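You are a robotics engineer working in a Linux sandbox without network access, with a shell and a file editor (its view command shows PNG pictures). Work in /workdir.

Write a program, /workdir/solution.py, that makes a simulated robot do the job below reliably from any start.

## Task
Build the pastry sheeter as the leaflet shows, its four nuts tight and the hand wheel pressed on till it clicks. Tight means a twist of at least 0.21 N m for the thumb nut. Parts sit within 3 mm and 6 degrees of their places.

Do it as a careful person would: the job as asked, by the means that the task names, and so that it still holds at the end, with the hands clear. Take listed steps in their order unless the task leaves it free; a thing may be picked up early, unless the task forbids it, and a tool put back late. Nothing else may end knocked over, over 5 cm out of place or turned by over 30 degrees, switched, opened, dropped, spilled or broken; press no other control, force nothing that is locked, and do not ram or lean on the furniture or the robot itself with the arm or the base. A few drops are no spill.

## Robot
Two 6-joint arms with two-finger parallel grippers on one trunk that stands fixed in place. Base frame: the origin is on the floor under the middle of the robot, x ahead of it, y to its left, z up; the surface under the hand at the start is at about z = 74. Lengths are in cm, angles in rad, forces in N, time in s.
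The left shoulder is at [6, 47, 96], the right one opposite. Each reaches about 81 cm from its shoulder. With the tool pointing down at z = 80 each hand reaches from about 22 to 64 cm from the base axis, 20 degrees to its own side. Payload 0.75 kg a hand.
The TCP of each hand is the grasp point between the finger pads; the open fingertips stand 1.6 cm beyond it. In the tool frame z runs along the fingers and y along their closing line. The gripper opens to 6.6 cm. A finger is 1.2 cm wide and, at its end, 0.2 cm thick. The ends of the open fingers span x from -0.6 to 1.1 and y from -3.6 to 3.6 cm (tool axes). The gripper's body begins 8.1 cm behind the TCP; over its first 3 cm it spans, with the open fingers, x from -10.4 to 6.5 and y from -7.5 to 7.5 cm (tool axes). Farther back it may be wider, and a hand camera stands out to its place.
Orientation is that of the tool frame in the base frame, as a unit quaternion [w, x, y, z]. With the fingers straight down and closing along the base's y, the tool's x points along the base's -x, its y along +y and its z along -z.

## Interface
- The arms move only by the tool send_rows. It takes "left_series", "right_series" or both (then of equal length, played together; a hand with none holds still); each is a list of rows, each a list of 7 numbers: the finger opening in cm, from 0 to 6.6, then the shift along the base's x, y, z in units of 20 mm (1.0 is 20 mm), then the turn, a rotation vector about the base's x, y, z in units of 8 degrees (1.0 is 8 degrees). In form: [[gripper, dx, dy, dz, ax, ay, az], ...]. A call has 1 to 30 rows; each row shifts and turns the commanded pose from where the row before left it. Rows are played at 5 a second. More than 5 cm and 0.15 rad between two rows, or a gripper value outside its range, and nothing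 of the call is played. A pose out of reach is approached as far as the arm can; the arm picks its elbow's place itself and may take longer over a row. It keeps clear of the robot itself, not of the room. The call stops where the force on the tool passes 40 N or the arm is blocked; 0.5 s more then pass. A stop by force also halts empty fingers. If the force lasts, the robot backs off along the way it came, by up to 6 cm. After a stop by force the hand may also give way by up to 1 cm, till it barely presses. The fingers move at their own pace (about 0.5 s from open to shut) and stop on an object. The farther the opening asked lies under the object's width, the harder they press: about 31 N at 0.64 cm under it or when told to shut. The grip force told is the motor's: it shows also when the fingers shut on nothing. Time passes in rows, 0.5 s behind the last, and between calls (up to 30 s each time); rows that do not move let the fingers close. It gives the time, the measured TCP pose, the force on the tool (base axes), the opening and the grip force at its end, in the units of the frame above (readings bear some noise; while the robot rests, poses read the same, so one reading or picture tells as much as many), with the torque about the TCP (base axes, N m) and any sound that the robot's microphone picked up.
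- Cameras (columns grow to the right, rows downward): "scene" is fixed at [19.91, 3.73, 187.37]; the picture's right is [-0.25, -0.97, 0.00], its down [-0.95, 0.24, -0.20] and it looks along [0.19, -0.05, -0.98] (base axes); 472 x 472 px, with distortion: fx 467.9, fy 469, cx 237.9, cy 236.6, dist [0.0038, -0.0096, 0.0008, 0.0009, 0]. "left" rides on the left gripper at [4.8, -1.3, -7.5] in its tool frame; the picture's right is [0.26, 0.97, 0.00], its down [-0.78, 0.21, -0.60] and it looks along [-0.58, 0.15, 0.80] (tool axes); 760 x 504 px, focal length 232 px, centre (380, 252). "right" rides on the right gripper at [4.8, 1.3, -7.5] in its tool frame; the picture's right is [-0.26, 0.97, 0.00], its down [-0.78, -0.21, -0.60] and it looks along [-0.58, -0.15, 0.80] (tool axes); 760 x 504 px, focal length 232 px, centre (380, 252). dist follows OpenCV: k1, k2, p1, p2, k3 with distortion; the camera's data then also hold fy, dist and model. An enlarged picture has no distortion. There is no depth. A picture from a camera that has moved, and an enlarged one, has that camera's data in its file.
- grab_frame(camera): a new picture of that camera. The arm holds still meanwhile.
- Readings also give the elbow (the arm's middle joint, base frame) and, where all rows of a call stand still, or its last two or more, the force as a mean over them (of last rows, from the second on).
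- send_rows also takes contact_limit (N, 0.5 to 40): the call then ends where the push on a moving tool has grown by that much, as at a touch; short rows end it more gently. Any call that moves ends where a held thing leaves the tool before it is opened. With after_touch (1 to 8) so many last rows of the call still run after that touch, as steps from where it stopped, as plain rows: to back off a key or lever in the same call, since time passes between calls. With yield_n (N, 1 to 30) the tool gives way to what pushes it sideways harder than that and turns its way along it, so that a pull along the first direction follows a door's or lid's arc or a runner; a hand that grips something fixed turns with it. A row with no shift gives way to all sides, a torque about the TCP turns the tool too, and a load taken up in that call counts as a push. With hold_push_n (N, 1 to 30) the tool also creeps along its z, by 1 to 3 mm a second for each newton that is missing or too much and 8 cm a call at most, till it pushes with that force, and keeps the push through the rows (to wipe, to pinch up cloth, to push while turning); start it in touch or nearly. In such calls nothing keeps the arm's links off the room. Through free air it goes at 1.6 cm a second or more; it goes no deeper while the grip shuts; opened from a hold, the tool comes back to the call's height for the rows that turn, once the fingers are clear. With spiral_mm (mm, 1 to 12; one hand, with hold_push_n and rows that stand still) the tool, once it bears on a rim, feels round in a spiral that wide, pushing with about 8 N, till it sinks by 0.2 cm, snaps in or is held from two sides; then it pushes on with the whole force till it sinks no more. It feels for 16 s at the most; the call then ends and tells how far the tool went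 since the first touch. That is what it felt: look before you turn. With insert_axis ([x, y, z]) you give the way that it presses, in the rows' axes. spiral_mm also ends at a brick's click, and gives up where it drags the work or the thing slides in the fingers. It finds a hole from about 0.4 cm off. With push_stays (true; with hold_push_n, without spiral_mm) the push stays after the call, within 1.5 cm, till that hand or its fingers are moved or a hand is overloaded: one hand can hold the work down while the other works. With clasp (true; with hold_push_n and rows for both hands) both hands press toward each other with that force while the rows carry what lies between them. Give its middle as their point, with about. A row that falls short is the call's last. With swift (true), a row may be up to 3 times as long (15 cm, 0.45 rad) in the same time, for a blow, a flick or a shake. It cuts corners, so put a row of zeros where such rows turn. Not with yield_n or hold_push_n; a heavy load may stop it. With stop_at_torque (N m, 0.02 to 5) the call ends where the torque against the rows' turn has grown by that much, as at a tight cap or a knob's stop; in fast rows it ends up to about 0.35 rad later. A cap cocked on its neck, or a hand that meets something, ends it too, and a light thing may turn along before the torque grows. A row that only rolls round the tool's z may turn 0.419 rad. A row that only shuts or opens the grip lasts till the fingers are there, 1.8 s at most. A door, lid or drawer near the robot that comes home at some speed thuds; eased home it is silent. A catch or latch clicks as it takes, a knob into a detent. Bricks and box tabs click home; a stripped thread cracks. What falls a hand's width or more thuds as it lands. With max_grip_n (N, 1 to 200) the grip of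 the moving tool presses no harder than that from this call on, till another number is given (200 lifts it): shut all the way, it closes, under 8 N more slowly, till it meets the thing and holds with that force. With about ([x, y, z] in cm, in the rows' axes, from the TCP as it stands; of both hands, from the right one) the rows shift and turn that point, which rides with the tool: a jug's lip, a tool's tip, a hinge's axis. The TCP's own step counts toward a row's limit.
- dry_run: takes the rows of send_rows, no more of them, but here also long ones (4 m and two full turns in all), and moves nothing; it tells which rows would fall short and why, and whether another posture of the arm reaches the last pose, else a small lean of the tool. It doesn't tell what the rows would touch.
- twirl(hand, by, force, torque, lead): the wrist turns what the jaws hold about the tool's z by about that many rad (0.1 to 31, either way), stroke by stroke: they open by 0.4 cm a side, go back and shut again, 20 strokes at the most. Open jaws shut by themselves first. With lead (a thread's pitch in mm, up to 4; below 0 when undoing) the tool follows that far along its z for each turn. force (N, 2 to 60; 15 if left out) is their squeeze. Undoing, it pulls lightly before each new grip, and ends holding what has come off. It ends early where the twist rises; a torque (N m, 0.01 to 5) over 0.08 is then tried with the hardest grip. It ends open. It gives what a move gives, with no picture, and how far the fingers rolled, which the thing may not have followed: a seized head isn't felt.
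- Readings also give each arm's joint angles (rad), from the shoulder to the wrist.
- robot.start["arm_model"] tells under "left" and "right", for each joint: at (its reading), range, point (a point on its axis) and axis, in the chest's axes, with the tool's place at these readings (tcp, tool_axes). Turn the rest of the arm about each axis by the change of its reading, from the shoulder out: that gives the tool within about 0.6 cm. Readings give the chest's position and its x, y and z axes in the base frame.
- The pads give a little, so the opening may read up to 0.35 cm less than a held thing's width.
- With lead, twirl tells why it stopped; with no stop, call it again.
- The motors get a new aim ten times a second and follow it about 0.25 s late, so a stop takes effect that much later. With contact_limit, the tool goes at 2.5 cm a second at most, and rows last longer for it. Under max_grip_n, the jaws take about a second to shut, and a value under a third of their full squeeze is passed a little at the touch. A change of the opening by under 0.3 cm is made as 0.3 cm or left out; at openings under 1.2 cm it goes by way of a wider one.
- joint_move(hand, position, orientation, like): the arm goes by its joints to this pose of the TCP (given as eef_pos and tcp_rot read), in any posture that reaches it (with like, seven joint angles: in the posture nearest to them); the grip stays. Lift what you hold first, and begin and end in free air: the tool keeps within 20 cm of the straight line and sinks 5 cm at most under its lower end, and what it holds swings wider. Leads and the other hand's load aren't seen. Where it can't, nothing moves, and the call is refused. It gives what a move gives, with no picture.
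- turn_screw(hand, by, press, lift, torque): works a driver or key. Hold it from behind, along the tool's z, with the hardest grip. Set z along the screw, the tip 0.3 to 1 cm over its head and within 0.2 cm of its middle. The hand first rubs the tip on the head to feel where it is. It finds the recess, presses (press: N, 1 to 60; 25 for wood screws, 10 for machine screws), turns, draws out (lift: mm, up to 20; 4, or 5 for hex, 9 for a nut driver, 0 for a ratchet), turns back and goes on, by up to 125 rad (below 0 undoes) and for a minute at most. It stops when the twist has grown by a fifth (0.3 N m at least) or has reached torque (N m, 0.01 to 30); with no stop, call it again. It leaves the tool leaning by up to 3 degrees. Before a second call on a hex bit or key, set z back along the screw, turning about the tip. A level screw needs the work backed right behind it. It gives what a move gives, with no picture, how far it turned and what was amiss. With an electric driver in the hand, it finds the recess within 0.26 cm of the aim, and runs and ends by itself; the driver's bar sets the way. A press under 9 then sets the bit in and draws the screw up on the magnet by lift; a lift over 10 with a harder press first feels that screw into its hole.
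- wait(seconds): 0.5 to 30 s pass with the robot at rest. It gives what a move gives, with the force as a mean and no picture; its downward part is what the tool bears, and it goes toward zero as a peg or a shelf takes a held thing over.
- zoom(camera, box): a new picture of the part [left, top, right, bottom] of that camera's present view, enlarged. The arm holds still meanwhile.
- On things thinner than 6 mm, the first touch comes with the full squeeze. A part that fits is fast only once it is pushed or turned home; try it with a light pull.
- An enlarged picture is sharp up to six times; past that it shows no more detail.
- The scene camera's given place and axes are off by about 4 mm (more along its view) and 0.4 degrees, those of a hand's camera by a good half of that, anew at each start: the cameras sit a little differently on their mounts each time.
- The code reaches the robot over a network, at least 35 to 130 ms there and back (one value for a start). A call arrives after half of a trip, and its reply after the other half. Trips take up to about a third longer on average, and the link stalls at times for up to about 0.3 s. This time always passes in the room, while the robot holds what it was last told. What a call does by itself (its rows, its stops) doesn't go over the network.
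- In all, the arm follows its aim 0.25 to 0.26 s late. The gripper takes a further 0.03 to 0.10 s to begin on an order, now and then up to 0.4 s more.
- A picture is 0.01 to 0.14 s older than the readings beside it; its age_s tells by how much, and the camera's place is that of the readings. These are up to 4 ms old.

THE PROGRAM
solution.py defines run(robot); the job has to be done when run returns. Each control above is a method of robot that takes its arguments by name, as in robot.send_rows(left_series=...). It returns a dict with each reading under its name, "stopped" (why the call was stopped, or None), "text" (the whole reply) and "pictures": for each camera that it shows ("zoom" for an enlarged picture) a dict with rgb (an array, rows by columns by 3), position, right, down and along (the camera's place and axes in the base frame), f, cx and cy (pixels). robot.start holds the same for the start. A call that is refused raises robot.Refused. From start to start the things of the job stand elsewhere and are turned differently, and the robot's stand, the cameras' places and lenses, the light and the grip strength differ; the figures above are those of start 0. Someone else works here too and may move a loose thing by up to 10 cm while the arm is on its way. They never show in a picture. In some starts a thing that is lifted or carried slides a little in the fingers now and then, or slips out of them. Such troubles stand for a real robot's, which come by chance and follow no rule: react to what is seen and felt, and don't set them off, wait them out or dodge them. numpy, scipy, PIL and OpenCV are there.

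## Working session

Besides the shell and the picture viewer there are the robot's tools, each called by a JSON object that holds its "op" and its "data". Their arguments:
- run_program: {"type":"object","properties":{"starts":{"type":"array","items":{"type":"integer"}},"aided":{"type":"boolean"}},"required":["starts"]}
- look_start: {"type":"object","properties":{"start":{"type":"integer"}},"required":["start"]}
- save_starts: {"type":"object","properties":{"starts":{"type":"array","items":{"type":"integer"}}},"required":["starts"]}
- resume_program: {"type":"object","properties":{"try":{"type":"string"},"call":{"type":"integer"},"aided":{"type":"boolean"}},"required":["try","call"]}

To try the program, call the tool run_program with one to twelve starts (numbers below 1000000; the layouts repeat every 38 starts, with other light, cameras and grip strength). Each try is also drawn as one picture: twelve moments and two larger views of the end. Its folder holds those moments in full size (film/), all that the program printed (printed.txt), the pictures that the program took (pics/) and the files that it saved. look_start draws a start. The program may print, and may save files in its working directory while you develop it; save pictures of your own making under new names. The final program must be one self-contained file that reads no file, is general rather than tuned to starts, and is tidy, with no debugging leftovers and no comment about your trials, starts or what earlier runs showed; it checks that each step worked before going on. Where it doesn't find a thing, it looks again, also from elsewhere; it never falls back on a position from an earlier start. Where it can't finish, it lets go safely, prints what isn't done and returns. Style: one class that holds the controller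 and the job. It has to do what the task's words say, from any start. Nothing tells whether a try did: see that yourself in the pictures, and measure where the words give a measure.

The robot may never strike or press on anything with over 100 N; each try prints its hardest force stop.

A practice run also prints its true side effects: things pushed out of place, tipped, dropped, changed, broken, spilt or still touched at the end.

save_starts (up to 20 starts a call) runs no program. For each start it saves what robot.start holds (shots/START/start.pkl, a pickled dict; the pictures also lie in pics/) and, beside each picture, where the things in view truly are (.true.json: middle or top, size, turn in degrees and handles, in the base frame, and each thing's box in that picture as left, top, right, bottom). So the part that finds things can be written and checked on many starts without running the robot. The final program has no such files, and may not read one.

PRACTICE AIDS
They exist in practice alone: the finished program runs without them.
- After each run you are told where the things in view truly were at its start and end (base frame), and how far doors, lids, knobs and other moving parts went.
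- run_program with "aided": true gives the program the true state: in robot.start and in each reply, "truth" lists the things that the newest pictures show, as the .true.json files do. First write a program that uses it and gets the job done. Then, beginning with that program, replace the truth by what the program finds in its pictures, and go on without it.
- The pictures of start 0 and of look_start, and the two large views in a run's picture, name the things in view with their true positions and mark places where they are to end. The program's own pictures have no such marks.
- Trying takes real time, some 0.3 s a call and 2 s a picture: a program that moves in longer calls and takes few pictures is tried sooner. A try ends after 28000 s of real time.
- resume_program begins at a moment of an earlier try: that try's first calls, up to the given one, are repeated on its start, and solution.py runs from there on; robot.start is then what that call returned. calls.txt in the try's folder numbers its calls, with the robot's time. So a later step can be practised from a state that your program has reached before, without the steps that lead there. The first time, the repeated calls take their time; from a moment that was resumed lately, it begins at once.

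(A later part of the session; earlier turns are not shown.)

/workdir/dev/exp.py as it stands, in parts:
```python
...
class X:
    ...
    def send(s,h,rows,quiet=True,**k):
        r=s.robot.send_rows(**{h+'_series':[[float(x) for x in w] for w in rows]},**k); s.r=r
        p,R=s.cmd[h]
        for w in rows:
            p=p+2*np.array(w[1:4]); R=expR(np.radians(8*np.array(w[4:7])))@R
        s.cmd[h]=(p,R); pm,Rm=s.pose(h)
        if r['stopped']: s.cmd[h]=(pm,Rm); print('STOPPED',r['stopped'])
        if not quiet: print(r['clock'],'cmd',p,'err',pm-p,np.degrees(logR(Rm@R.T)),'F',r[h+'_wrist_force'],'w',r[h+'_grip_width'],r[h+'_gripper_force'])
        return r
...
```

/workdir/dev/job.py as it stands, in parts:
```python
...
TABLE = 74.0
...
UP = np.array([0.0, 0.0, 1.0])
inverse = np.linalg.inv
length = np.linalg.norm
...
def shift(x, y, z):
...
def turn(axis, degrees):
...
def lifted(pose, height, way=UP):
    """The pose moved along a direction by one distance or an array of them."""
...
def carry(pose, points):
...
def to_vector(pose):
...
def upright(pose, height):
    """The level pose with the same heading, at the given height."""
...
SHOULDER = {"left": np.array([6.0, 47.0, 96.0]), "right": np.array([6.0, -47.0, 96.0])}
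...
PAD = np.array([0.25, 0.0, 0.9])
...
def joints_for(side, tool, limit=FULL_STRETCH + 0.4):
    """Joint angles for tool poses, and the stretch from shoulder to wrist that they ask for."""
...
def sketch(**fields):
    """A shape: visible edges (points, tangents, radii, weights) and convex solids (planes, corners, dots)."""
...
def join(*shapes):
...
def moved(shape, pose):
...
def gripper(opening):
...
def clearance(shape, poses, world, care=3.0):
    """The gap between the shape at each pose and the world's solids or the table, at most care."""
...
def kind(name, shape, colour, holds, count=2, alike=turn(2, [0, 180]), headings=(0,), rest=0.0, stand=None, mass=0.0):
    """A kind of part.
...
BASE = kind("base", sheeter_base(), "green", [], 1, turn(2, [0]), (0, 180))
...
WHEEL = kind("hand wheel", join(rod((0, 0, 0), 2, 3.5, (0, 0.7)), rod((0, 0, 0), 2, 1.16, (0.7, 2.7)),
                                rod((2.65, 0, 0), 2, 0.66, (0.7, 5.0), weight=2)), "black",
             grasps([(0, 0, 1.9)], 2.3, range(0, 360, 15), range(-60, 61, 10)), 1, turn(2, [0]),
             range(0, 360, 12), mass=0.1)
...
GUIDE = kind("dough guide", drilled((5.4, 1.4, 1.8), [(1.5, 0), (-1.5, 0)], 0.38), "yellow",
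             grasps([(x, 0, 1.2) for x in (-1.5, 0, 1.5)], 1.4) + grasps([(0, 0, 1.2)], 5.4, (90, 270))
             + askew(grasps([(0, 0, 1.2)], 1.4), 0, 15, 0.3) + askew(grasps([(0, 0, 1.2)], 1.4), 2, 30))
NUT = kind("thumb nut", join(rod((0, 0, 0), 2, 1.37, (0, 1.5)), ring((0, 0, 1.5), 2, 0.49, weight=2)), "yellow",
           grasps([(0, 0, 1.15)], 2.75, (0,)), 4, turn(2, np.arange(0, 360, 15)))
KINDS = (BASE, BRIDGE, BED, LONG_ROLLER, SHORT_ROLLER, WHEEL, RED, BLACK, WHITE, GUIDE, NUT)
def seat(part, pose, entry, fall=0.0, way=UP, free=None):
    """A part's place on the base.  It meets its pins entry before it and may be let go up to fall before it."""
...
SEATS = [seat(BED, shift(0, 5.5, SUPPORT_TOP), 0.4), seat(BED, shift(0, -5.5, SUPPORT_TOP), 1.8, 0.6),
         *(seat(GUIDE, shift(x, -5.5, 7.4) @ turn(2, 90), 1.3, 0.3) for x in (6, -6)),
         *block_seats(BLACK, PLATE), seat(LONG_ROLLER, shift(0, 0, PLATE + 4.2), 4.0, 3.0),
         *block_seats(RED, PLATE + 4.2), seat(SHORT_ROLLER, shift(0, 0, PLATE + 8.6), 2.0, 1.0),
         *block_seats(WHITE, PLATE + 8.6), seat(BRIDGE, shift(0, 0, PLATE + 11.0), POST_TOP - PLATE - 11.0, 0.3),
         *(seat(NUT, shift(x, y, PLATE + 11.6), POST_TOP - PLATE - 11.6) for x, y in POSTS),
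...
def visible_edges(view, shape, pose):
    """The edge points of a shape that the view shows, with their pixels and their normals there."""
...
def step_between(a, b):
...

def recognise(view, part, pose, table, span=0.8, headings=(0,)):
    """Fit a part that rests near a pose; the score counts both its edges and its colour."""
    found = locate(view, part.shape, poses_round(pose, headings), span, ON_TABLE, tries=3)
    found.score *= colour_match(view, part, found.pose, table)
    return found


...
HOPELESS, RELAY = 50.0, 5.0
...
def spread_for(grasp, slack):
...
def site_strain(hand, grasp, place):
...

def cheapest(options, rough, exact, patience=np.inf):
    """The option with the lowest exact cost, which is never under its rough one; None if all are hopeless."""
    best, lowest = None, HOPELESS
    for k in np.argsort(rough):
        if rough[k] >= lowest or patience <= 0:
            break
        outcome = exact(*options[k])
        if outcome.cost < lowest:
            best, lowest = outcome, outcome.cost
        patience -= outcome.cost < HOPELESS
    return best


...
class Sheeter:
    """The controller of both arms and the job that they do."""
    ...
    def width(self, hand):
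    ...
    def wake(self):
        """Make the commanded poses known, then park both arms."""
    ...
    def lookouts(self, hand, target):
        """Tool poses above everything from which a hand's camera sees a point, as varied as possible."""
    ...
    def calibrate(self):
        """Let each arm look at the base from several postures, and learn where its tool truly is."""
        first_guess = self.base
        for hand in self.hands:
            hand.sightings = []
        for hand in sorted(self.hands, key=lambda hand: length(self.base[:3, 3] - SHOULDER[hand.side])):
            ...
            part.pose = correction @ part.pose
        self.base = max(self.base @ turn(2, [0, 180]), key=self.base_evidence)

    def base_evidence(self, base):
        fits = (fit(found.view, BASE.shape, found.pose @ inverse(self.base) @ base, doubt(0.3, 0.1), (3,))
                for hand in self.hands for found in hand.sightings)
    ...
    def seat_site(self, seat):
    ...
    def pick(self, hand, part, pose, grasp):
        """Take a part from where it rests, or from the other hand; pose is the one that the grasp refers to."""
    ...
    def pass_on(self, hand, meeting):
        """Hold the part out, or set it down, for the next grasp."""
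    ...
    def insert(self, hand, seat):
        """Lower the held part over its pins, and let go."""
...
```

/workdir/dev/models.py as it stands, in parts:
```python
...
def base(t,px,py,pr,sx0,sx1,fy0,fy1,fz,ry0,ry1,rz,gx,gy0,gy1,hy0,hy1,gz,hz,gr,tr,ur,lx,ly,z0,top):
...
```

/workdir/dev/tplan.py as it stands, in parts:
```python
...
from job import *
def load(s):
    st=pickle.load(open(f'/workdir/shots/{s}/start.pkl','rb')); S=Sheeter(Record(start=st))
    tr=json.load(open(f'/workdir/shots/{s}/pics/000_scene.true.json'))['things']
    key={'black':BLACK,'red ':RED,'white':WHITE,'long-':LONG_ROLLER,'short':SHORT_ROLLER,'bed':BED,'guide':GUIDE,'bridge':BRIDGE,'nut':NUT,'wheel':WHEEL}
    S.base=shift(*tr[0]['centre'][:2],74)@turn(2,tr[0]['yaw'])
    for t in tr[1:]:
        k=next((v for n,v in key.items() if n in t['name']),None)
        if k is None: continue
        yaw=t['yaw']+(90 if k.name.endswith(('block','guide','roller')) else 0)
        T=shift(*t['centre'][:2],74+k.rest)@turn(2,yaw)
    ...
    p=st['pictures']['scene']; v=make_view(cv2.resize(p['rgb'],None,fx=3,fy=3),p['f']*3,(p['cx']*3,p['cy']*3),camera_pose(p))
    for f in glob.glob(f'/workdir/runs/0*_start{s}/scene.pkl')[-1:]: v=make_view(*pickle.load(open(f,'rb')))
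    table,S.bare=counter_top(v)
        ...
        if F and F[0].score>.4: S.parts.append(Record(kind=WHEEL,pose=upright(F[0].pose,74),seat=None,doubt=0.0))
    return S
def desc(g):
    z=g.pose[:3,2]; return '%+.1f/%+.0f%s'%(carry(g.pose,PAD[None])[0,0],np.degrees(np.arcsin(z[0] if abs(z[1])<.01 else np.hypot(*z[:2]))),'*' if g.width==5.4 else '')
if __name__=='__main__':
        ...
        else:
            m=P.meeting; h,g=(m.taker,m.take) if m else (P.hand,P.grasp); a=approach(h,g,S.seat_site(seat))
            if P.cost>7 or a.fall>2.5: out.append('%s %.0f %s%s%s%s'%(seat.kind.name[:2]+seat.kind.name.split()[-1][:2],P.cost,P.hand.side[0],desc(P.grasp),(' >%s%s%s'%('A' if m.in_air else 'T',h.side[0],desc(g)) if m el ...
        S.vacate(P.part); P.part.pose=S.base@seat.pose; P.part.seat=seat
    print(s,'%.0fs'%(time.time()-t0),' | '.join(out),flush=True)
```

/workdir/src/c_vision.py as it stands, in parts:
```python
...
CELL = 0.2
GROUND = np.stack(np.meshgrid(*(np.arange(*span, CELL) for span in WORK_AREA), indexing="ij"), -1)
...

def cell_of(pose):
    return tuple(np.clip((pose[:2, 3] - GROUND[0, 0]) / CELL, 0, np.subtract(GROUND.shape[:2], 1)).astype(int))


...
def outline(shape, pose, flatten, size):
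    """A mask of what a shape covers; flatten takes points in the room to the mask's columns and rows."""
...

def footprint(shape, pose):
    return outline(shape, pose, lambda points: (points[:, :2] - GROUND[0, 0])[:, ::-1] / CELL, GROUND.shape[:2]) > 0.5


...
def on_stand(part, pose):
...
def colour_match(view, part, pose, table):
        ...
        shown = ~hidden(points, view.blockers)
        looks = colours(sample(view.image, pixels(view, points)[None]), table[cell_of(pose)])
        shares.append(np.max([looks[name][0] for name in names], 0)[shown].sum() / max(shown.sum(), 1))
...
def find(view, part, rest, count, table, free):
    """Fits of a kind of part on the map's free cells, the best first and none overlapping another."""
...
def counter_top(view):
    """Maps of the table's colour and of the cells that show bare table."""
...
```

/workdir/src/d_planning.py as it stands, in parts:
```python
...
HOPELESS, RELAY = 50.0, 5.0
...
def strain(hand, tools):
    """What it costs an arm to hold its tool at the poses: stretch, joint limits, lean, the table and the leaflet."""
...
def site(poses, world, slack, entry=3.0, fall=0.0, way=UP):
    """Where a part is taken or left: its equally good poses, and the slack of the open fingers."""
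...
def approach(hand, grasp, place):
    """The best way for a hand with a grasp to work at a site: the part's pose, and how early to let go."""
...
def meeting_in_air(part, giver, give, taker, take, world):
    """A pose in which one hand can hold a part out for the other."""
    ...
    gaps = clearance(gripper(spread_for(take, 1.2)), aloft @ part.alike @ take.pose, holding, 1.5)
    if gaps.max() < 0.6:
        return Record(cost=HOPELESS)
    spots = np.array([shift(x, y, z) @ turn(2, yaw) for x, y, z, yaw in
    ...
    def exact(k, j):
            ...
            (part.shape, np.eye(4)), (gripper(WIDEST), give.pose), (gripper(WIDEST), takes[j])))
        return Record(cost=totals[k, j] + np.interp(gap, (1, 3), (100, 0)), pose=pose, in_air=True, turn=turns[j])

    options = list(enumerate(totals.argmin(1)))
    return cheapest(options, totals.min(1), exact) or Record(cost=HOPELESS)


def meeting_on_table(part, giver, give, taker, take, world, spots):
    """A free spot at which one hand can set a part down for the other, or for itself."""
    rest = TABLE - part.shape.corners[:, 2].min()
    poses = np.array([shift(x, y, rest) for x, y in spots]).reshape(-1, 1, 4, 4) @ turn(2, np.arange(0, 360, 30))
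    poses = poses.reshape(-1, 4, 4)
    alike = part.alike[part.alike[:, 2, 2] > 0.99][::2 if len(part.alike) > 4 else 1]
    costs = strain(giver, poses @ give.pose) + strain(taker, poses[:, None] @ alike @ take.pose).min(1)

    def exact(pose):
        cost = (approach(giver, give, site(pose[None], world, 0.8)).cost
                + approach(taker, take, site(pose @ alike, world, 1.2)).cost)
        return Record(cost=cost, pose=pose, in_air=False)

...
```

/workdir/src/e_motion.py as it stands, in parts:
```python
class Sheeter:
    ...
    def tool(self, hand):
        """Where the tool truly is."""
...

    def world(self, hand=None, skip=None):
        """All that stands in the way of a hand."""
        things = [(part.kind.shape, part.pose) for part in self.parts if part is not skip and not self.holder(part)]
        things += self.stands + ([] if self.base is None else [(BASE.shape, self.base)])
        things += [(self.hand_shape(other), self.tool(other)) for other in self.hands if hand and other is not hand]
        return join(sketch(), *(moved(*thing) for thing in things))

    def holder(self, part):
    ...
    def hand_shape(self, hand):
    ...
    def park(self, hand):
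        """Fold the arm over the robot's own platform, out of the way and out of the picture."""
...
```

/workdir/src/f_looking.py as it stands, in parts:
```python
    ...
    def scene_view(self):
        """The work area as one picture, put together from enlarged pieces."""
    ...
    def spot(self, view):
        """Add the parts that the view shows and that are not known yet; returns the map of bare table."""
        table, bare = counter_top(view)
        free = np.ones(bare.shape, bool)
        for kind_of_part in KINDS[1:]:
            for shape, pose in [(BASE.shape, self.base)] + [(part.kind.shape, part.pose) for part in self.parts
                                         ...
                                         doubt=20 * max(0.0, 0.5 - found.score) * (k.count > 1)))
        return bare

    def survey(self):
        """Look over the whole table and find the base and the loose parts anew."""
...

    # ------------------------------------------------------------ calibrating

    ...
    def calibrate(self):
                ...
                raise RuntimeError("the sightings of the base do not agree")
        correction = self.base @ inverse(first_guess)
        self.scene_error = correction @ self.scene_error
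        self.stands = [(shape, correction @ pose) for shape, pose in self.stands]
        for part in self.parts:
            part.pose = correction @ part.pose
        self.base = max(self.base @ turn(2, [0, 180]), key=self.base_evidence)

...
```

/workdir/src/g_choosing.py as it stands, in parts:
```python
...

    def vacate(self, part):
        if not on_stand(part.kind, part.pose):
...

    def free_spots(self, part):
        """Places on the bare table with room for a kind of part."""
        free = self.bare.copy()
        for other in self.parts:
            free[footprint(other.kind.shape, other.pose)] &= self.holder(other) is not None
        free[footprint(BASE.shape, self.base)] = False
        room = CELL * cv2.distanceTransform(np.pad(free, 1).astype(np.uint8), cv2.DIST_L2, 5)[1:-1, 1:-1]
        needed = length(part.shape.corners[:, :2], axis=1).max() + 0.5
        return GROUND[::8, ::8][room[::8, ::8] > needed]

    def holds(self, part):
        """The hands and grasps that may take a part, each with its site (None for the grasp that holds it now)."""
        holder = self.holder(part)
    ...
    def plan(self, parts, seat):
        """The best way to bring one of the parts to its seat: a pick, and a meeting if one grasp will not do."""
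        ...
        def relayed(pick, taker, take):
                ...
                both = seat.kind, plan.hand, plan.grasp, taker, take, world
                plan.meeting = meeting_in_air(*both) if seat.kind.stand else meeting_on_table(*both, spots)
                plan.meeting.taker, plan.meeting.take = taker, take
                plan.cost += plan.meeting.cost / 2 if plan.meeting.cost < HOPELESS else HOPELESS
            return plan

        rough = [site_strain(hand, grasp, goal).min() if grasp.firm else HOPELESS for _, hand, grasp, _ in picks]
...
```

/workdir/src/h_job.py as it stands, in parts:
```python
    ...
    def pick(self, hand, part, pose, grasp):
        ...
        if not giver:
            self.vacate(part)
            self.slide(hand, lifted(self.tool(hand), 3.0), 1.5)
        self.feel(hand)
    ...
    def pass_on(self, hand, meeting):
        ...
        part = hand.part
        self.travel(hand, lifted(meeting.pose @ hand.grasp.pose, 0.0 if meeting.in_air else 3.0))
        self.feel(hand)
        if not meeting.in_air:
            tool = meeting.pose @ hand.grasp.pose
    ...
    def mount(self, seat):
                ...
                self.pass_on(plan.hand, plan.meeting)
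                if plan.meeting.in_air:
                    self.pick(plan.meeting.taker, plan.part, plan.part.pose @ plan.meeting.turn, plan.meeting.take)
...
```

View /workdir/pics/m.png

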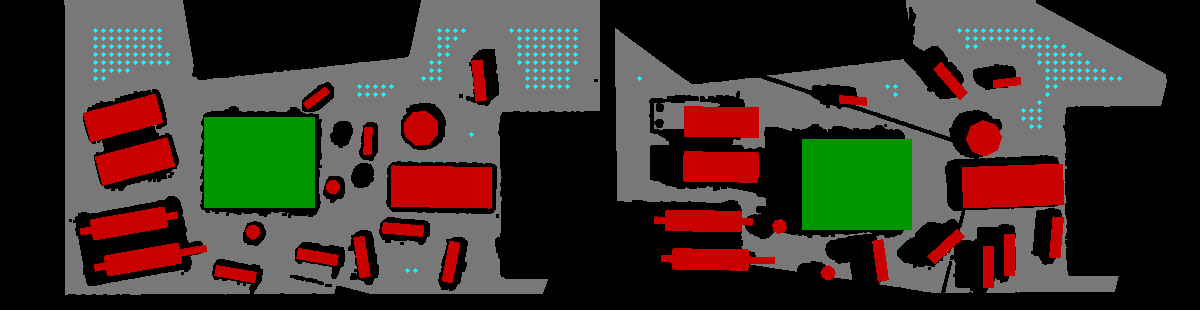

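```bash
cd /workdir && python - <<'E'
p='src/g_choosing.py'; s=open(p).read()
a=s.index('    def vacate('); b=s.index('    def holds(')
s=s[:a]+'''    def free_spots(self, part):
        """Poses in which a kind of part would have room on the bare table."""
        free = self.bare.copy()
        for shape, pose in self.standing():
            free[footprint(shape, pose)] = False
        room = CELL * cv2.distanceTransform(np.pad(free, 1).astype(np.uint8), cv2.DIST_L2, 5)[1:-1, 1:-1]
        rest = TABLE - part.shape.corners[:, 2].min()
        spots = np.array([shift(x, y, rest) for x, y in GROUND[::8, ::8][room[::8, ::8] > 1.5]]).reshape(-1, 1, 4, 4)
        poses = (spots @ turn(2, np.arange(0, 360, 30))).reshape(-1, 4, 4)
        return poses[room[cell_of(carry(poses, part.shape.dots))].min(1) > 0.7]

'''+s[b:]
s=s.replace('''                plan.meeting = meeting_in_air(*both) if seat.kind.stand else meeting_on_table(*both, spots)
                plan.meeting.taker, plan.meeting.take = taker, take
                plan.cost += plan.meeting.cost / 2 if plan.meeting.cost < HOPELESS else HOPELESS
            return plan
''','''                plan.meeting = meeting_on_table(*both, spots) if not seat.kind.stand else None
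                plan.meeting = plan.meeting or (meeting_in_air(*both) if taker is not plan.hand else None)
                plan.cost += plan.meeting.cost / 2 if plan.meeting else HOPELESS
            return plan
''')
open(p,'w').write(s)

p='src/d_planning.py'; s=open(p).read()
s=s.replace("    if gaps.max() < 0.6:\n        return Record(cost=HOPELESS)","    if gaps.max() < 0.6:\n        return None")
s=s.replace(" or Record(cost=HOPELESS)","")
s=s.replace("pose=pose, in_air=True, turn=turns[j])","pose=pose, taker=taker, take=take,\n                      turn=turns[j])")
s=s.replace("pose=pose, in_air=False)","pose=pose, taker=None)")
s=s.replace('''    rest = TABLE - part.shape.corners[:, 2].min()
    poses = np.array([shift(x, y, rest) for x, y in spots]).reshape(-1, 1, 4, 4) @ turn(2, np.arange(0, 360, 30))
    poses = poses.reshape(-1, 4, 4)
''','').replace("take, world, spots):","take, world, poses):")
s=s.replace('''    costs = strain(giver, poses @ give.pose) + strain(taker, poses[:, None] @ alike @ take.pose).min(1)
''','''    poses = poses[(strain(giver, poses @ give.pose) < 12) & (length(poses[:, :3, 3] - SHOULDER[taker.side], axis=1) < 72)]
    costs = strain(giver, poses @ give.pose) + strain(taker, poses[:, None] @ alike @ take.pose).min(1)
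''')
s=s.replace('''        cost = (approach(giver, give, site(pose[None], world, 0.8)).cost
                + approach(taker, take, site(pose @ alike, world, 1.2)).cost)
''','''        cost = approach(giver, give, site(pose[None], world, 0.8)).cost
        cost += approach(taker, take, site(pose @ alike, world, 1.2)).cost if cost < HOPELESS else 0
''').replace("[:60]","[:150]")
open(p,'w').write(s)

p='src/c_vision.py'; s=open(p).read()
s=s.replace('''def cell_of(pose):
    return tuple(np.clip((pose[:2, 3] - GROUND[0, 0]) / CELL, 0, np.subtract(GROUND.shape[:2], 1)).astype(int))''','''def cell_of(points):
    cells = np.clip((points[..., :2] - GROUND[0, 0]) / CELL, 0, np.subtract(GROUND.shape[:2], 1))
    return tuple(np.moveaxis(cells.astype(int), -1, 0))''').replace("table[cell_of(pose)]","table[cell_of(pose[:3, 3])]")
s=s.replace('''def footprint(shape, pose):
    return outline(shape, pose, lambda points: (points[:, :2] - GROUND[0, 0])[:, ::-1] / CELL, GROUND.shape[:2]) > 0.5
''','''def footprint(shape, pose, eye=(0, 0, 1e6)):
    """The map cells that a shape covers, seen from straight above or from a given place."""
    def flatten(points):
        ground = eye + (points - eye) * (TABLE - eye[2]) / (points[:, 2:] - eye[2])
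        return (ground[:, :2] - GROUND[0, 0])[:, ::-1] / CELL
    return outline(shape, pose, flatten, GROUND.shape[:2]) > 0.5
''')
open(p,'w').write(s)

p='src/e_motion.py'; s=open(p).read()
s=s.replace('''    def world(self, hand=None, skip=None):
        """All that stands in the way of a hand."""
        things = [(part.kind.shape, part.pose) for part in self.parts if part is not skip and not self.holder(part)]
        things += self.stands + ([] if self.base is None else [(BASE.shape, self.base)])
        things += [(self.hand_shape(other), self.tool(other)) for other in self.hands if hand and other is not hand]
        return join(sketch(), *(moved(*thing) for thing in things))
''','''    def standing(self):
        """Shapes and poses of all that is known to stand on the table."""
        things = [(part.kind.shape, part.pose) for part in self.parts if not self.holder(part)]
        return things + self.stands + ([] if self.base is None else [(BASE.shape, self.base)])

    def world(self, hand=None):
        """All that stands in the way; for a given hand, the other hand does too."""
        others = [(self.hand_shape(other), self.tool(other)) for other in self.hands if hand and other is not hand]
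        return join(sketch(), *(moved(*thing) for thing in self.standing() + others))
''')
open(p,'w').write(s)

p='src/h_job.py'; s=open(p).read()
s=s.replace("            self.vacate(part)\n","").replace("0.0 if meeting.in_air else 3.0","0.0 if meeting.taker else 3.0").replace("if not meeting.in_air:","if not meeting.taker:").replace("if plan.meeting.in_air:","if plan.meeting.taker:")
open(p,'w').write(s)

p='src/f_looking.py'; s=open(p).read()
s=s.replace('''        """Add the parts that the view shows and that are not known yet; returns the map of bare table."""
        table, bare = counter_top(view)
        free = np.ones(bare.shape, bool)
''','''        """Add the parts that the view shows and that are not known yet."""
        table, _ = counter_top(view)
        free = np.ones(table.shape[:2], bool)
''').replace("        return bare\n","")
a=s.index('    def survey('); b=s.index('    # ------------------------------------------------------------ calibrating')
s=s[:a]+'''    def overview(self):
        for hand in self.hands:
            self.park(hand)
        return self.scene_view()

    def find_base(self):
        view = self.overview()
        table, bare = counter_top(view)
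        bases = find(view, BASE, shift(0, 0, TABLE), 1, table, np.ones(bare.shape, bool))
        if not bases:
            raise RuntimeError("the base is not to be seen")
        self.base = upright(bases[0].pose, TABLE)

    def survey(self):
        """Look over the whole table and find the loose parts anew."""
        view = self.overview()
        self.parts = [part for part in self.parts if part.seat or self.holder(part)]
        self.spot(view)
        self.map_table(view)

    def map_table(self, view):
        """Note the stands, and where the table is bare or only hidden by a known part."""
        known = [pose[:2, 3] for _, pose in self.stands]
        self.stands += [(part.kind.stand, part.pose) for part in self.parts if on_stand(part.kind, part.pose)
                        and all(length(part.pose[:2, 3] - place) > 3 for place in known)]
        covered = np.any([footprint(*thing, view.pose[:3, 3]) for thing in self.standing()], 0)
        bare = counter_top(view)[1] | cv2.dilate(covered.astype(np.uint8), np.ones((13, 13)))
        self.bare = cv2.morphologyEx(bare, cv2.MORPH_CLOSE, np.ones((7, 7))) > 0

'''+s[b:]
s=s.replace('''        correction = self.base @ inverse(first_guess)
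        self.scene_error = correction @ self.scene_error
        self.stands = [(shape, correction @ pose) for shape, pose in self.stands]
        for part in self.parts:
            part.pose = correction @ part.pose
''','''        self.scene_error = shift(*(self.base - first_guess)[:3, 3]) @ self.scene_error
''')
open(p,'w').write(s)
p='dev/tplan.py'; s=open(p).read()
s=s.replace("S.vacate(P.part); ","").replace("'A' if m.in_air else 'T',h.side[0],desc(g)) if m","'A' if m.taker else 'T',h.side[0],desc(g)) if m").replace("h,g=(m.taker,m.take) if m else","h,g=(m.taker,m.take) if m and m.taker else")
s=s.replace("    return S\n","    F=find(v,BASE,shift(0,0,74),1,table,np.ones(S.bare.shape,bool)); E=shift(*(S.base-F[0].pose)[:2,3],0) if F else np.eye(4); v.pose=E@v.pose\n    for q in S.parts:\n        if q.kind is WHEEL: q.pose=E@q.pose\n    S.map_table(v); return S\n")
open(p,'w').write(s)
E
./mk.sh; (python dev/tplan.py 0 3 > /tmp/a.txt 2>&1 & python dev/tplan.py 1 6 10 >/tmp/b.txt 2>&1; wait); cat /tmp/a.txt /tmp/b.txt
```

```text
0 48s dobe 11 l+1.5/-20 | GUI:NONE | loro 7 l+0.0/+20 f3.0 | whbl 9 r+0.0/-0 >Tr+0.0/-0 | hawh 7 r+0.0/+30
3 41s GUI:NONE | blbl 11 r+0.0/-30 >Tr+0.0/-30 | loro 6 l+0.0/+10 f3.0 | whbl 9 r+0.0/-10 >Tr+0.0/-10 | thnu 7 l+0.0/+20 | hawh 7 r+0.0/+30
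1 31s dobe 17 l+0.0/-0 >Ar-4.5/+50 | dobe 18 l-1.5/+20 >Ar+4.5/-20 f0.3 | dogu 11 l+0.0/+20* >Tl+0.0/+20* | dogu 13 r-1.5/+30 f0.3 | blbl 19 r+3.2/+10 >Tr+3.2/+10 | loro 8 r+0.0/-30 f3.0 | NUT:NONE | hawh 8 r+0.0/+30
6 16s dogu 11 r+0.0/-20 >Tr+0.0/-20 | blbl 10 r+0.0/-0 >Tr+0.0/-0 | loro 6 l+0.0/+10 f3.0 | whbl 9 r+0.0/-10 >Tr+0.0/-10 | NUT:NONE | hawh 8 r+0.0/+30
10 30s dobe 17 l+0.0/-0 >Ar+4.5/-50 | dobe 7 l-1.5/+20 | dogu 16 r+0.0/+25 >Tr+0.0/+25 f0.3 | dogu 43 r+0.0/+33 >Tr+0.0/+33 | blbl 15 r+0.0/+10 >Tr+0.0/+10 | loro 10 l+0.0/+30 f3.0 | rebl 7 r+0.0/-0 >Tr+0.0/-0 | whbl 11 r+0.0/-0 >Tr+0.0/-0 | thnu 11 l+0.0/-10 >Tl+0.0/-10 | thnu 17 l+0.0/+40 | hawh 7 r+0.0/+30
```

```bash
cd /workdir && cat > /tmp/dbg.py <<'E'
import sys; sys.path.insert(0,'/workdir/dev')
from tplan import *
np.set_printoptions(precision=2,suppress=True,linewidth=200)
for s,K in ((0,GUIDE),(3,GUIDE),(1,NUT),(6,NUT)):
  S=load(s)
  for seat in SEATS:
    parts=[p for p in S.parts if p.kind is seat.kind and p.seat is None]
    if seat.kind is K: break
    parts[0].pose=S.base@seat.pose; parts[0].seat=seat
  W=S.world()
  for p in parts:
    print(s,K.name,p.pose[:2,3],p.pose[:2,0],'base',S.base[:2,3])
    R=[(float(strain(h,T)),float(strain(h,lifted(T,4))),h.side[0]+desc(g)+('' if g.firm else '~'),T,g) for h in S.hands for g in K.grasps for A in K.alike for T in [p.pose@A@g.pose]]
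    R.sort(key=lambda r:max(r[:2]))
    R=[(r,clearance(gripper(spread_for(r[4],1.2)),lifted(r[3],np.array([0,1.5,3.5])),W,1.0)) for r in R if r[0]<30]
    R.sort(key=lambda r:-r[1].min())
    for r,c in R[:3]: print('   %.1f %.1f'%r[:2],r[2],c)
E
python /tmp/dbg.py
```

```text
0 dough guide [59.3 -9.4] [-0.6  0.8] base [46.4  2. ]
   1.8 1.1 r+0.0/+30* [-0.15 -0.04  0.16]
   1.8 1.1 r+0.0/+30* [-0.15 -0.04  0.16]
   5.6 5.0 r+0.0/+20* [-0.15 -0.08  0.33]
0 dough guide [ 50.7 -19.7] [ 1.   -0.05] base [46.4  2. ]
   0.0 0.0 r-1.5/+0 [0.5  0.59 1.  ]
   0.0 0.0 r-1.5/-0 [0.5  0.59 1.  ]
   0.0 0.0 r+1.5/+0 [0.5  0.59 1.  ]
3 dough guide [58.8  3.3] [-0.09 -1.  ] base [42.   2.5]
   7.6 3.3 l+0.0/+40~ [-0.18  0.21  1.  ]
   7.6 3.3 l-0.0/+40~ [-0.18  0.21  1.  ]
   8.8 5.7 l+0.0/+40* [-0.18 -0.1  -0.16]
3 dough guide [ 62.4 -27.5] [ 0.12 -0.99] base [42.   2.5]
   9.8 6.5 r+0.0/+10* [0.4  0.58 1.  ]
   9.8 6.5 r+0.0/+10* [0.4  0.58 1.  ]
   18.6 15.4 r-1.5/+10 [0.4 0.6 1. ]
1 thumb nut [62.6 -8.1] [-0.87  0.5 ] base [ 47.  -12.5]
   10.2 8.2 r+0.0/+30 [-0.19 -0.09  0.55]
   4.5 2.0 r+0.0/+40 [-0.23 -0.05 -0.21]
   6.6 3.6 r+0.0/+40 [-0.23 -0.05  0.01]
1 thumb nut [27.5 -6.5] [ 0.02 -1.  ] base [ 47.  -12.5]
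   0.0 0.0 r+0.0/+0 [0.45 0.58 1.  ]
   0.0 0.0 r+0.0/+0 [0.45 0.65 1.  ]
   0.0 0.0 r+0.0/+0 [0.45 0.65 1.  ]
6 thumb nut [57.9  0.5] [-0.9  -0.44] base [42.   2.5]
   9.1 4.2 l+0.0/-40 [-0.19 -0.15  0.35]
   10.3 3.3 l+0.0/+50 [-0.1  -0.21  0.09]
   5.8 2.8 l+0.0/+40 [-0.23 -0.08 -0.21]
6 thumb nut [28.8  9.4] [-0.75 -0.66] base [42.   2.5]
   0.1 0.1 l+0.0/+10 [0.35 0.6  1.  ]
   0.1 0.1 l+0.0/+10 [0.35 0.64 1.  ]
   0.1 0.1 l+0.0/-10 [0.35 0.52 0.9 ]
```

```bash
cd /workdir && python - <<'E'
p='dev/tplan.py'; s=open(p).read()
s=s.replace("    S.map_table(v); return S\n","""    free=np.ones(S.bare.shape,bool)
    for sh,T in S.standing(): free[cv2.dilate(footprint(sh,T).astype(np.uint8),np.ones((9,9)))>0]=False
    n=4-sum(q.kind is NUT for q in S.parts); table,_=counter_top(v)
    for f in find(v,NUT,shift(0,0,74),n,table,free):
        if f.score>.42: S.parts.append(Record(kind=NUT,pose=upright(f.pose,74),seat=None,doubt=0.0))
    S.map_table(v); return S
""")
s=s.replace("def load(s):","""def load(s):
    import os
    f=f'/tmp/lay{s}.pkl'
    if not os.path.exists(f):
        S=load0(s); pickle.dump((S.base,S.bare,[(KINDS.index(p.kind) if 0 else [k.name for k in KINDS].index(p.kind.name),p.pose) for p in S.parts]),open(f,'wb'))
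    S=Sheeter(Record(start=pickle.load(open(f'/workdir/shots/{s}/start.pkl','rb')))); S.base,S.bare,P=pickle.load(open(f,'rb'))
    S.parts=[Record(kind=KINDS[k],pose=T,seat=None,doubt=0.0) for k,T in P]; S.stands=[(p.kind.stand,p.pose) for p in S.parts if p.kind.stand]
    return S
def load0(s):""")
open(p,'w').write(s)
E
cat > /tmp/dbg.py <<'E'
import sys; sys.path.insert(0,'/workdir/dev')
from tplan import *
def best(S,p,W):
    place=site(p.pose@p.kind.alike,W,1.2)
    O=list(product(S.hands,p.kind.grasps)); r=[g.cost+site_strain(h,g,place).min() for h,g in O]
    b=cheapest(O,r,lambda h,g:Record(cost=g.cost+approach(h,g,place).cost,h=h,g=g))
    return b
f=lambda b:'%.0f%s%s'%(b.cost,b.h.side[0],desc(b.g)) if b else 'NONE'
for s in map(int,sys.argv[1:]):
  S=load(s); o=[]
  for p in S.parts:
    k=next(i for i,x in enumerate(SEATS) if x.kind is p.kind)+p.kind.count-1
    late=join(moved(BASE.shape,S.base),moved(p.kind.shape,p.pose),*(moved(x.kind.shape,S.base@x.pose) for x in SEATS[:k]))
    a,b=best(S,p,S.world()),best(S,p,late)
    if not a or not b or max(a.cost,b.cost)>9: o.append('%s(%.0f,%.0f) %s late %s'%(p.kind.name.split()[-1],*p.pose[:2,3],f(a),f(b)))
  print(s,len(S.parts),' | '.join(o),flush=True)
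E
(python /tmp/dbg.py 0 1 2 3 4 5 6 7 8 9 > /tmp/a.txt 2>&1 & python /tmp/dbg.py 10 11 12 13 14 15 16 17 18 19 >/tmp/b.txt 2>&1; wait); cat /tmp/a.txt /tmp/b.txt
```

```text
0 18 guide(59,-9) 5r+0.0/+30* late NONE
1 18 guide(63,-18) 6r+0.0/+30* late 10r+0.0/+20 | nut(63,-8) 9r+0.0/+40 late NONE
2 17 guide(58,-10) 7r+0.0/+20* late 17r+0.0/+15
3 17 guide(59,3) 11l+0.0/+40* late NONE
4 18 bed(61,9) NONE late NONE
5 18 
6 18 nut(58,0) 11l+0.0/+40 late NONE
7 17 bed(61,24) 11l+0.0/+20 late 9l+0.0/+30
8 18 block(56,-5) 8l+1.6/-40 late NONE
9 18 
10 18 guide(72,-27) 31r+0.0/+33 late 31r+0.0/+33
11 18 guide(62,-6) 30r+0.0/+33 late 38r+0.0/+33 | bed(60,32) 10l+0.0/-10 late 9l+0.0/-20
12 18 nut(56,-7) 5r+0.0/-20 late NONE
13 18 nut(58,-8) 4r+0.0/-30 late 17r+0.0/-20
14 16 
15 18 
16 17 guide(63,6) NONE late NONE | bed(61,29) 13l+0.0/-0 late 12l+0.0/-0
17 18 
18 18 guide(56,-1) 19r-1.5/+50 late 19r-1.5/+50
19 18 
```

```bash
cd /workdir && ls src && cat src/g_choosing.py | sed -n 18,75p
```

```text
a_geometry.py
b_sheeter.py
c_vision.py
d_planning.py
e_motion.py
f_looking.py
g_choosing.py
h_job.py

    def holds(self, part):
        """The hands and grasps that may take a part, each with its site (None for the grasp that holds it now)."""
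        holder = self.holder(part)
        if holder:
            return [(holder, holder.grasp, None)]
        place = site(part.pose @ part.kind.alike, self.world(), 1.2)
        return [(hand, grasp, place) for hand in self.hands for grasp in part.kind.grasps]

    def plan(self, parts, seat):
        """The best way to bring one of the parts to its seat: a pick, and a meeting if one grasp will not do."""
        goal, world, spots = self.seat_site(seat), self.world(), self.free_spots(seat.kind)
        picks = [(part, *hold) for part in parts for hold in self.holds(part)]
        pick_costs = np.array([part.doubt + grasp.cost + site_strain(hand, grasp, place).min() if place else 0.0
                               for part, hand, grasp, place in picks])

        def taken(part, hand, grasp, place):
            way = approach(hand, grasp, place) if place else Record(cost=0.0, pose=part.pose)
            return Record(cost=way.cost + grasp.cost + part.doubt, part=part, hand=hand, grasp=grasp, pose=way.pose,
                          meeting=None)

        def direct(*pick):
            plan = taken(*pick)
            plan.cost += approach(plan.hand, plan.grasp, goal).cost if plan.cost < HOPELESS else 0
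            return plan

        def relayed(pick, taker, take):
            plan = taken(*pick)
            plan.cost += RELAY + take.cost + approach(taker, take, goal).cost
            if plan.cost < HOPELESS:
                both = seat.kind, plan.hand, plan.grasp, taker, take, world
                plan.meeting = meeting_on_table(*both, spots) if not seat.kind.stand else None
                plan.meeting = plan.meeting or (meeting_in_air(*both) if taker is not plan.hand else None)
                plan.cost += plan.meeting.cost / 2 if plan.meeting else HOPELESS
            return plan

        rough = [site_strain(hand, grasp, goal).min() if grasp.firm else HOPELESS for _, hand, grasp, _ in picks]
        best = cheapest(picks, pick_costs + rough, direct)
        takes = [(hand, grasp) for hand in self.hands for grasp in seat.kind.grasps if grasp.firm]
        take_costs = np.array([RELAY + take.cost + site_strain(taker, take, goal).min() for taker, take in takes])
        rough = pick_costs[:, None] + take_costs
        pairs = [(i, j) for i, j in np.argwhere(rough < (best.cost - 1 if best else HOPELESS))
                 if picks[i][1] is not takes[j][0] or not seat.kind.stand]
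        other = cheapest([(picks[i], *takes[j]) for i, j in pairs], [rough[pair] for pair in pairs], relayed,
                         30 if seat.kind.stand else 4)
        return min((plan for plan in (best, other) if plan), key=lambda plan: plan.cost, default=None)
```

```bash
cd /workdir && python - <<'E'
p='src/g_choosing.py'; s=open(p).read()
a=s.index('    def holds(')
s=s[:a]+'''    def holds(self, part, world):
        """The hands and grasps that may take a part, each with its site (None for the grasp that holds it now)."""
        holder = self.holder(part)
        if holder:
            return [(part, holder, holder.grasp, None)]
        place = site(part.pose @ part.kind.alike, world, 1.2)
        return [(part, hand, grasp, place) for hand in self.hands for grasp in part.kind.grasps]

    def machine_before(self, seat):
        """The machine as it will stand when a seat is to be filled."""
        earlier = SEATS[:[other is seat for other in SEATS].index(True)]
        return join(moved(BASE.shape, self.base), *(moved(s.kind.shape, self.base @ s.pose) for s in earlier))

    def plan(self, parts, seat, ahead=False):
        """The best way to bring one of the parts to its seat: a pick, and a meeting if one grasp will not do.

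        With ahead, the seat's turn has not come, and the part is only to be laid ready for it.
        """
        goal, world, spots = self.seat_site(seat), self.world(), self.free_spots(seat.kind)
        picks = [hold for part in parts for hold in self.holds(part, world)]
        pick_costs = np.array([rough_pick(*pick) for pick in picks])
        if ahead:
            goal.world = self.machine_before(seat)
            world = join(world, goal.world)

        def direct(*pick):
            plan = exact_pick(*pick)
            plan.cost += approach(plan.hand, plan.grasp, goal).cost if plan.cost < HOPELESS else 0
            return plan

        def relayed(pick, taker, take):
            plan = exact_pick(*pick)
            plan.cost += RELAY + take.cost + approach(taker, take, goal).cost
            if plan.cost < HOPELESS:
                both = seat.kind, plan.hand, plan.grasp, taker, take, world
                plan.meeting = None if seat.kind.stand else meeting_on_table(*both, spots)
                if not (plan.meeting or ahead or taker is plan.hand):
                    plan.meeting = meeting_in_air(*both)
                plan.cost += plan.meeting.cost / 2 if plan.meeting else HOPELESS
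            return plan

        rough = [site_strain(hand, grasp, goal).min() if grasp.firm and not ahead else HOPELESS
                 for _, hand, grasp, _ in picks]
        best = cheapest(picks, pick_costs + rough, direct)
        takes = [(hand, grasp) for hand in self.hands for grasp in seat.kind.grasps if grasp.firm]
        rough = pick_costs[:, None] + [RELAY + take.cost + site_strain(taker, take, goal).min() for taker, take in takes]
        pairs = np.argwhere(rough < (best.cost - 1 if best else HOPELESS))
        other = cheapest([(picks[i], *takes[j]) for i, j in pairs], rough[tuple(pairs.T)], relayed,
                         30 if seat.kind.stand else 4)
        return min((plan for plan in (best, other) if plan), key=lambda plan: plan.cost, default=None)

    def pick_cost(self, part, world):
        picks = self.holds(part, world)
        best = cheapest(picks, [rough_pick(*pick) for pick in picks], exact_pick)
        return best.cost if best else HOPELESS
'''
open(p,'w').write(s)
p='src/d_planning.py'; s=open(p).read()
s=s.replace('''def cheapest(''','''def rough_pick(part, hand, grasp, place):
    return part.doubt + grasp.cost + (site_strain(hand, grasp, place).min() if place else 0.0)


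def exact_pick(part, hand, grasp, place):
    way = approach(hand, grasp, place) if place else Record(cost=0.0, pose=part.pose)
    return Record(cost=part.doubt + grasp.cost + way.cost, part=part, hand=hand, grasp=grasp, pose=way.pose,
                  meeting=None)


def cheapest(''')
open(p,'w').write(s)
p='src/h_job.py'; s=open(p).read()
s+='''
    def fetch_ahead(self):
        """Bring nearer the parts that the growing machine would put out of reach."""
        for part in list(self.parts):
            seat = [seat for seat in SEATS if seat.kind is part.kind][-1]
            if part.seat or part.kind.stand:
                continue
            if self.pick_cost(part, self.machine_before(seat)) > self.pick_cost(part, self.world()) + 4:
                plan = self.plan([part], seat, ahead=True)
                if plan:
                    self.pick(plan.hand, part, plan.pose, plan.grasp)
                    self.pass_on(plan.hand, (self.plan([part], seat, ahead=True) or plan).meeting)
'''
open(p,'w').write(s)
p='src/f_looking.py'; s=open(p).read()
s=s.replace('''        self.base = max(self.base @ turn(2, [0, 180]), key=self.base_evidence)
''','''        self.base = max(self.base @ turn(2, [0, 180]), key=self.base_evidence)
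        for hand in self.hands:
            hand.sightings = []
''')
open(p,'w').write(s)
E
cat > dev/wrap.py <<'E'
import sys,pickle,time,os,json,traceback,functools; sys.path.insert(0,'/workdir/dev')
import job
from job import *
np.set_printoptions(precision=2,suppress=True,linewidth=220)
class Proxy:
    def __init__(s,r,n=0): s.r=r; s.n=n; s.start=r.start; s.Refused=r.Refused; s.fmax=0
    def __getattr__(s,k):
        f=getattr(s.r,k)
        def g(**a):
            s.n+=1; o=f(**a)
            if o.get('stopped'): print('   STOP',s.n,k,o['stopped'][:110])
            t=o.get('text','')
            for l in t.splitlines():
                if any(w in l.lower() for w in ('sound','heard','click','thud','crack')): print('   HEARD',s.n,l[:150])
            return o
        return g
OBJ=list(KINDS)+list(SEATS)
class P(pickle.Pickler):
    def persistent_id(s,o):
        if isinstance(o,Record):
            for i,x in enumerate(OBJ):
                if x is o: return i
class U(pickle.Unpickler):
    def persistent_load(s,i): return OBJ[i]
def save(S,tag):
    d={k:v for k,v in vars(S).items() if k!='robot'}; d['n']=S.robot.n
    P(open(f'state_{S.robot.n:04d}_{tag}.pkl','wb')).dump(d)
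def restore(robot,f):
    d=U(open(f,'rb')).load(); S=Dev.__new__(Dev); S.robot=Proxy(robot,d.pop('n')); vars(S).update(d); return S
def desc(g):
    z=g.pose[:3,2]; return '%+.1f/%+.0f%s'%(carry(g.pose,PAD[None])[0,0],np.degrees(np.arcsin(np.clip(z[0] if abs(z[1])<.05 else np.hypot(*z[:2]),-1,1))),('*' if g.width==5.4 else '')+('' if g.firm else '~'))
def vec(a,b):
    v=to_vector(inverse(a)@b); return 'mm%s deg%s'%((v[3:]*10).round(1),np.degrees(v[:3]).round(1))
def overlay(view,shape,pose,name):
    im=np.ascontiguousarray(view.rgb[:,:,::-1].clip(0,255).astype(np.uint8))
    for p in visible_edges(view,shape,pose).places: cv2.circle(im,(int(round(p[0]*8)),int(round(p[1]*8))),7,(255,0,255),-1,cv2.LINE_AA,3)
    os.makedirs('ov',exist_ok=True); cv2.imwrite(f'ov/{name}.jpg',im)
CUR=[None]
_locate=job.locate
def locate_(view,shape,poses,*a,**k):
    f=_locate(view,shape,poses,*a,**k); S=CUR[0]; who=sys._getframe(1).f_code.co_name
    if getattr(view,'hand',None) and who!='recognise':
        name=next((k.name for k in KINDS if k.shape is shape),'?')
        print('    %d %s %s sc %.2f n %d %s'%(S.robot.n,who,name[:9],f.score,f.seen,vec(poses[0],f.pose)))
        overlay(view,shape,f.pose,'%04d_%s'%(S.robot.n,who))
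        if os.path.exists('/workdir/dev/keepviews'):
            pickle.dump((view.rgb,view.focal,view.centre+.5,view.pose,view.blockers,name,poses,a,k,f.pose),open('ov/%04d.pkl'%S.robot.n,'wb'))
    return f
job.locate=locate_
class Dev(Sheeter):
    def log(s,*a): print('%d t%.0f'%(s.robot.n,s.reading['clock']),*a,flush=True)
    def scene_view(s):
        v=super().scene_view(); pickle.dump((v.rgb.clip(0,255).astype(np.uint8),v.focal,v.centre+.5,v.pose),open('scene.pkl','wb')); return v
    def survey(s):
        super().survey(); s.log('survey',' '.join('%s(%.0f,%.0f)%s'%(p.kind.name[:2]+p.kind.name.split()[-1][:2],*p.pose[:2,3],'?%.0f'%p.doubt if p.doubt else '') for p in s.parts if not p.seat))
    def adjust(s):
        m=super().adjust(); s._m=m; return m
    def calibrate(s):
        try: super().calibrate()
        finally:
            s.log('calib base',s.base[:2,3],'yaw %.1f'%np.degrees(np.arctan2(*s.base[1::-1,0])),'misfit',getattr(s,'_m',np.zeros(0)).round(1),'scene',s.scene_error[:2,3])
            for h in s.hands: print('   ',h.side,np.degrees(h.offsets),vec(np.eye(4),h.skew))
    def plan(s,parts,seat,**k):
        t=time.process_time(); p=super().plan(parts,seat,**k)
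        s.log('plan',seat.kind.name,'%.0fs'%(time.process_time()-t),p and 'cost %.1f %s %s %s'%(p.cost,p.hand.side,desc(p.grasp),'' if not p.meeting else 'via %s %s'%(p.meeting.pose[:3,3].round(),desc(p.meeting.take) if p.meeting.taker else 'table')))
        return p
    def settle(s,hand,goal,*a,**k):
        n=s.robot.n; super().settle(hand,goal,*a,**k); print('    %d settle %d %s'%(s.robot.n,s.robot.n-n,vec(goal,s.tool(hand))))
    def slide(s,hand,goal,*a,**k):
        super().slide(hand,goal,*a,**k)
        if sys._getframe(1).f_code.co_name not in('settle','let_go'): print('    %d slide %s F%s d%.1f'%(s.robot.n,(step_between(goal,s.tool(hand))[3:]*10).round(1),np.round(s.reading[hand.side+'_wrist_force']),joints_for(hand.side,goal)[1]))
    def set_jaws(s,hand,o):
        super().set_jaws(hand,o)
        if o==0: print('    %d shut %.2f'%(s.robot.n,s.width(hand)))
    def mount(s,seat):
        save(s,'s%d'%[x is seat for x in SEATS].index(True)); return super().mount(seat)
def begin(robot):
    f='/workdir/dev/resume.txt'; path=open(f).read().strip() if os.path.exists(f) else ''
    S=restore(robot,path) if path else Dev(Proxy(robot)); CUR[0]=S; return S,bool(path)
E
cat > solution.py <<'E'
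import sys; sys.path.insert(0,'/workdir/dev')
from wrap import *
def run(robot):
    s,resumed=begin(robot)
    try:
        if not resumed: s.wake(); s.find_base(); s.calibrate(); s.survey(); save(s,'surveyed')
        s.fetch_ahead()
        for seat in SEATS[:13]:
            if not any(p.seat is seat for p in s.parts): s.mount(seat)
        save(s,'end')
    except Exception as e: traceback.print_exc(file=sys.stdout)
E
./mk.sh; touch dev/keepviews; rm -f dev/resume.txt; cat > /tmp/dbg.py <<'E'
import sys; sys.path.insert(0,'/workdir/dev')
from tplan import *
np.set_printoptions(precision=1,suppress=True,linewidth=200)
for s in (1,9,16):
  S=load(s)
  for h in S.hands:
    T=S.lookouts(h,S.base[:3,3]+4*UP); print(s,h.side,[ (t[:3,3].round().tolist()) for t in T]); print(joints_for(h.side,T)[0].T)
E
python /tmp/dbg.py | head -30
```

```text
1 left [[38.0, 1.0, 94.0], [42.0, -6.0, 94.0], [38.0, 1.0, 100.0], [38.0, 1.0, 100.0], [42.0, -6.0, 94.0]]
[[-1.  -1.  -1.  -1.  -1. ]
 [ 0.4  0.6  0.3  0.5  0.6]
 [ 1.6  1.2  1.5  1.1  1.2]
 [-0.   0.   0.  -0.  -0. ]
 [ 0.4  0.6  0.6  1.2  0.6]
 [ 0.  -2.6 -2.1  0.   2.6]]
1 right [[41.0, -18.0, 94.0], [47.0, -12.0, 94.0], [47.0, -12.0, 94.0], [29.0, -28.0, 100.0], [47.0, -12.0, 94.0]]
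[[ 0.7  0.7  0.7  0.7  0.7]
 [ 0.4  0.7  0.3 -0.6  0.7]
 [ 1.5  0.9  1.8  2.5  0.9]
 [ 0.   0.   0.   0.  -0. ]
 [ 1.3  1.5  0.4  0.6  1.5]
 [-0.  -2.8 -2.6 -1.   2.8]]
9 left [[42.0, -2.0, 94.0], [42.0, -2.0, 100.0], [42.0, -2.0, 94.0], [42.0, -2.0, 94.0], [42.0, -2.0, 100.0]]
[[-0.9 -0.9 -0.9 -0.9 -0.9]
 [ 0.5  0.5  0.7  0.7  0.5]
 [ 1.4  1.3  0.9  0.9  1.3]
 [-0.   0.   0.  -0.  -0. ]
 [ 0.5  0.7  1.2  1.2  0.7]
 [ 0.  -2.6 -1.   1.6  2.6]]
9 right [[45.0, -20.0, 94.0], [52.0, -15.0, 94.0], [32.0, -29.0, 100.0], [52.0, -15.0, 94.0], [52.0, -15.0, 94.0]]
[[ 0.6  0.6  0.6  0.6  0.7]
 [ 0.4  0.3 -0.5  0.3  0.6]
 [ 1.3  1.7  2.4  1.7  1.1]
 [-0.   0.   0.  -0.  -0.3]
 [ 1.4  0.4  0.5  0.4  1.2]
 [ 0.  -2.6 -1.   2.6  2.6]]
16 left [[41.0, 13.0, 94.0], [47.0, 8.0, 94.0], [47.0, 8.0, 94.0], [30.0, 24.0, 100.0], [47.0, 8.0, 94.0]]
[[-0.8 -0.8 -0.9 -0.8 -0.8]
```

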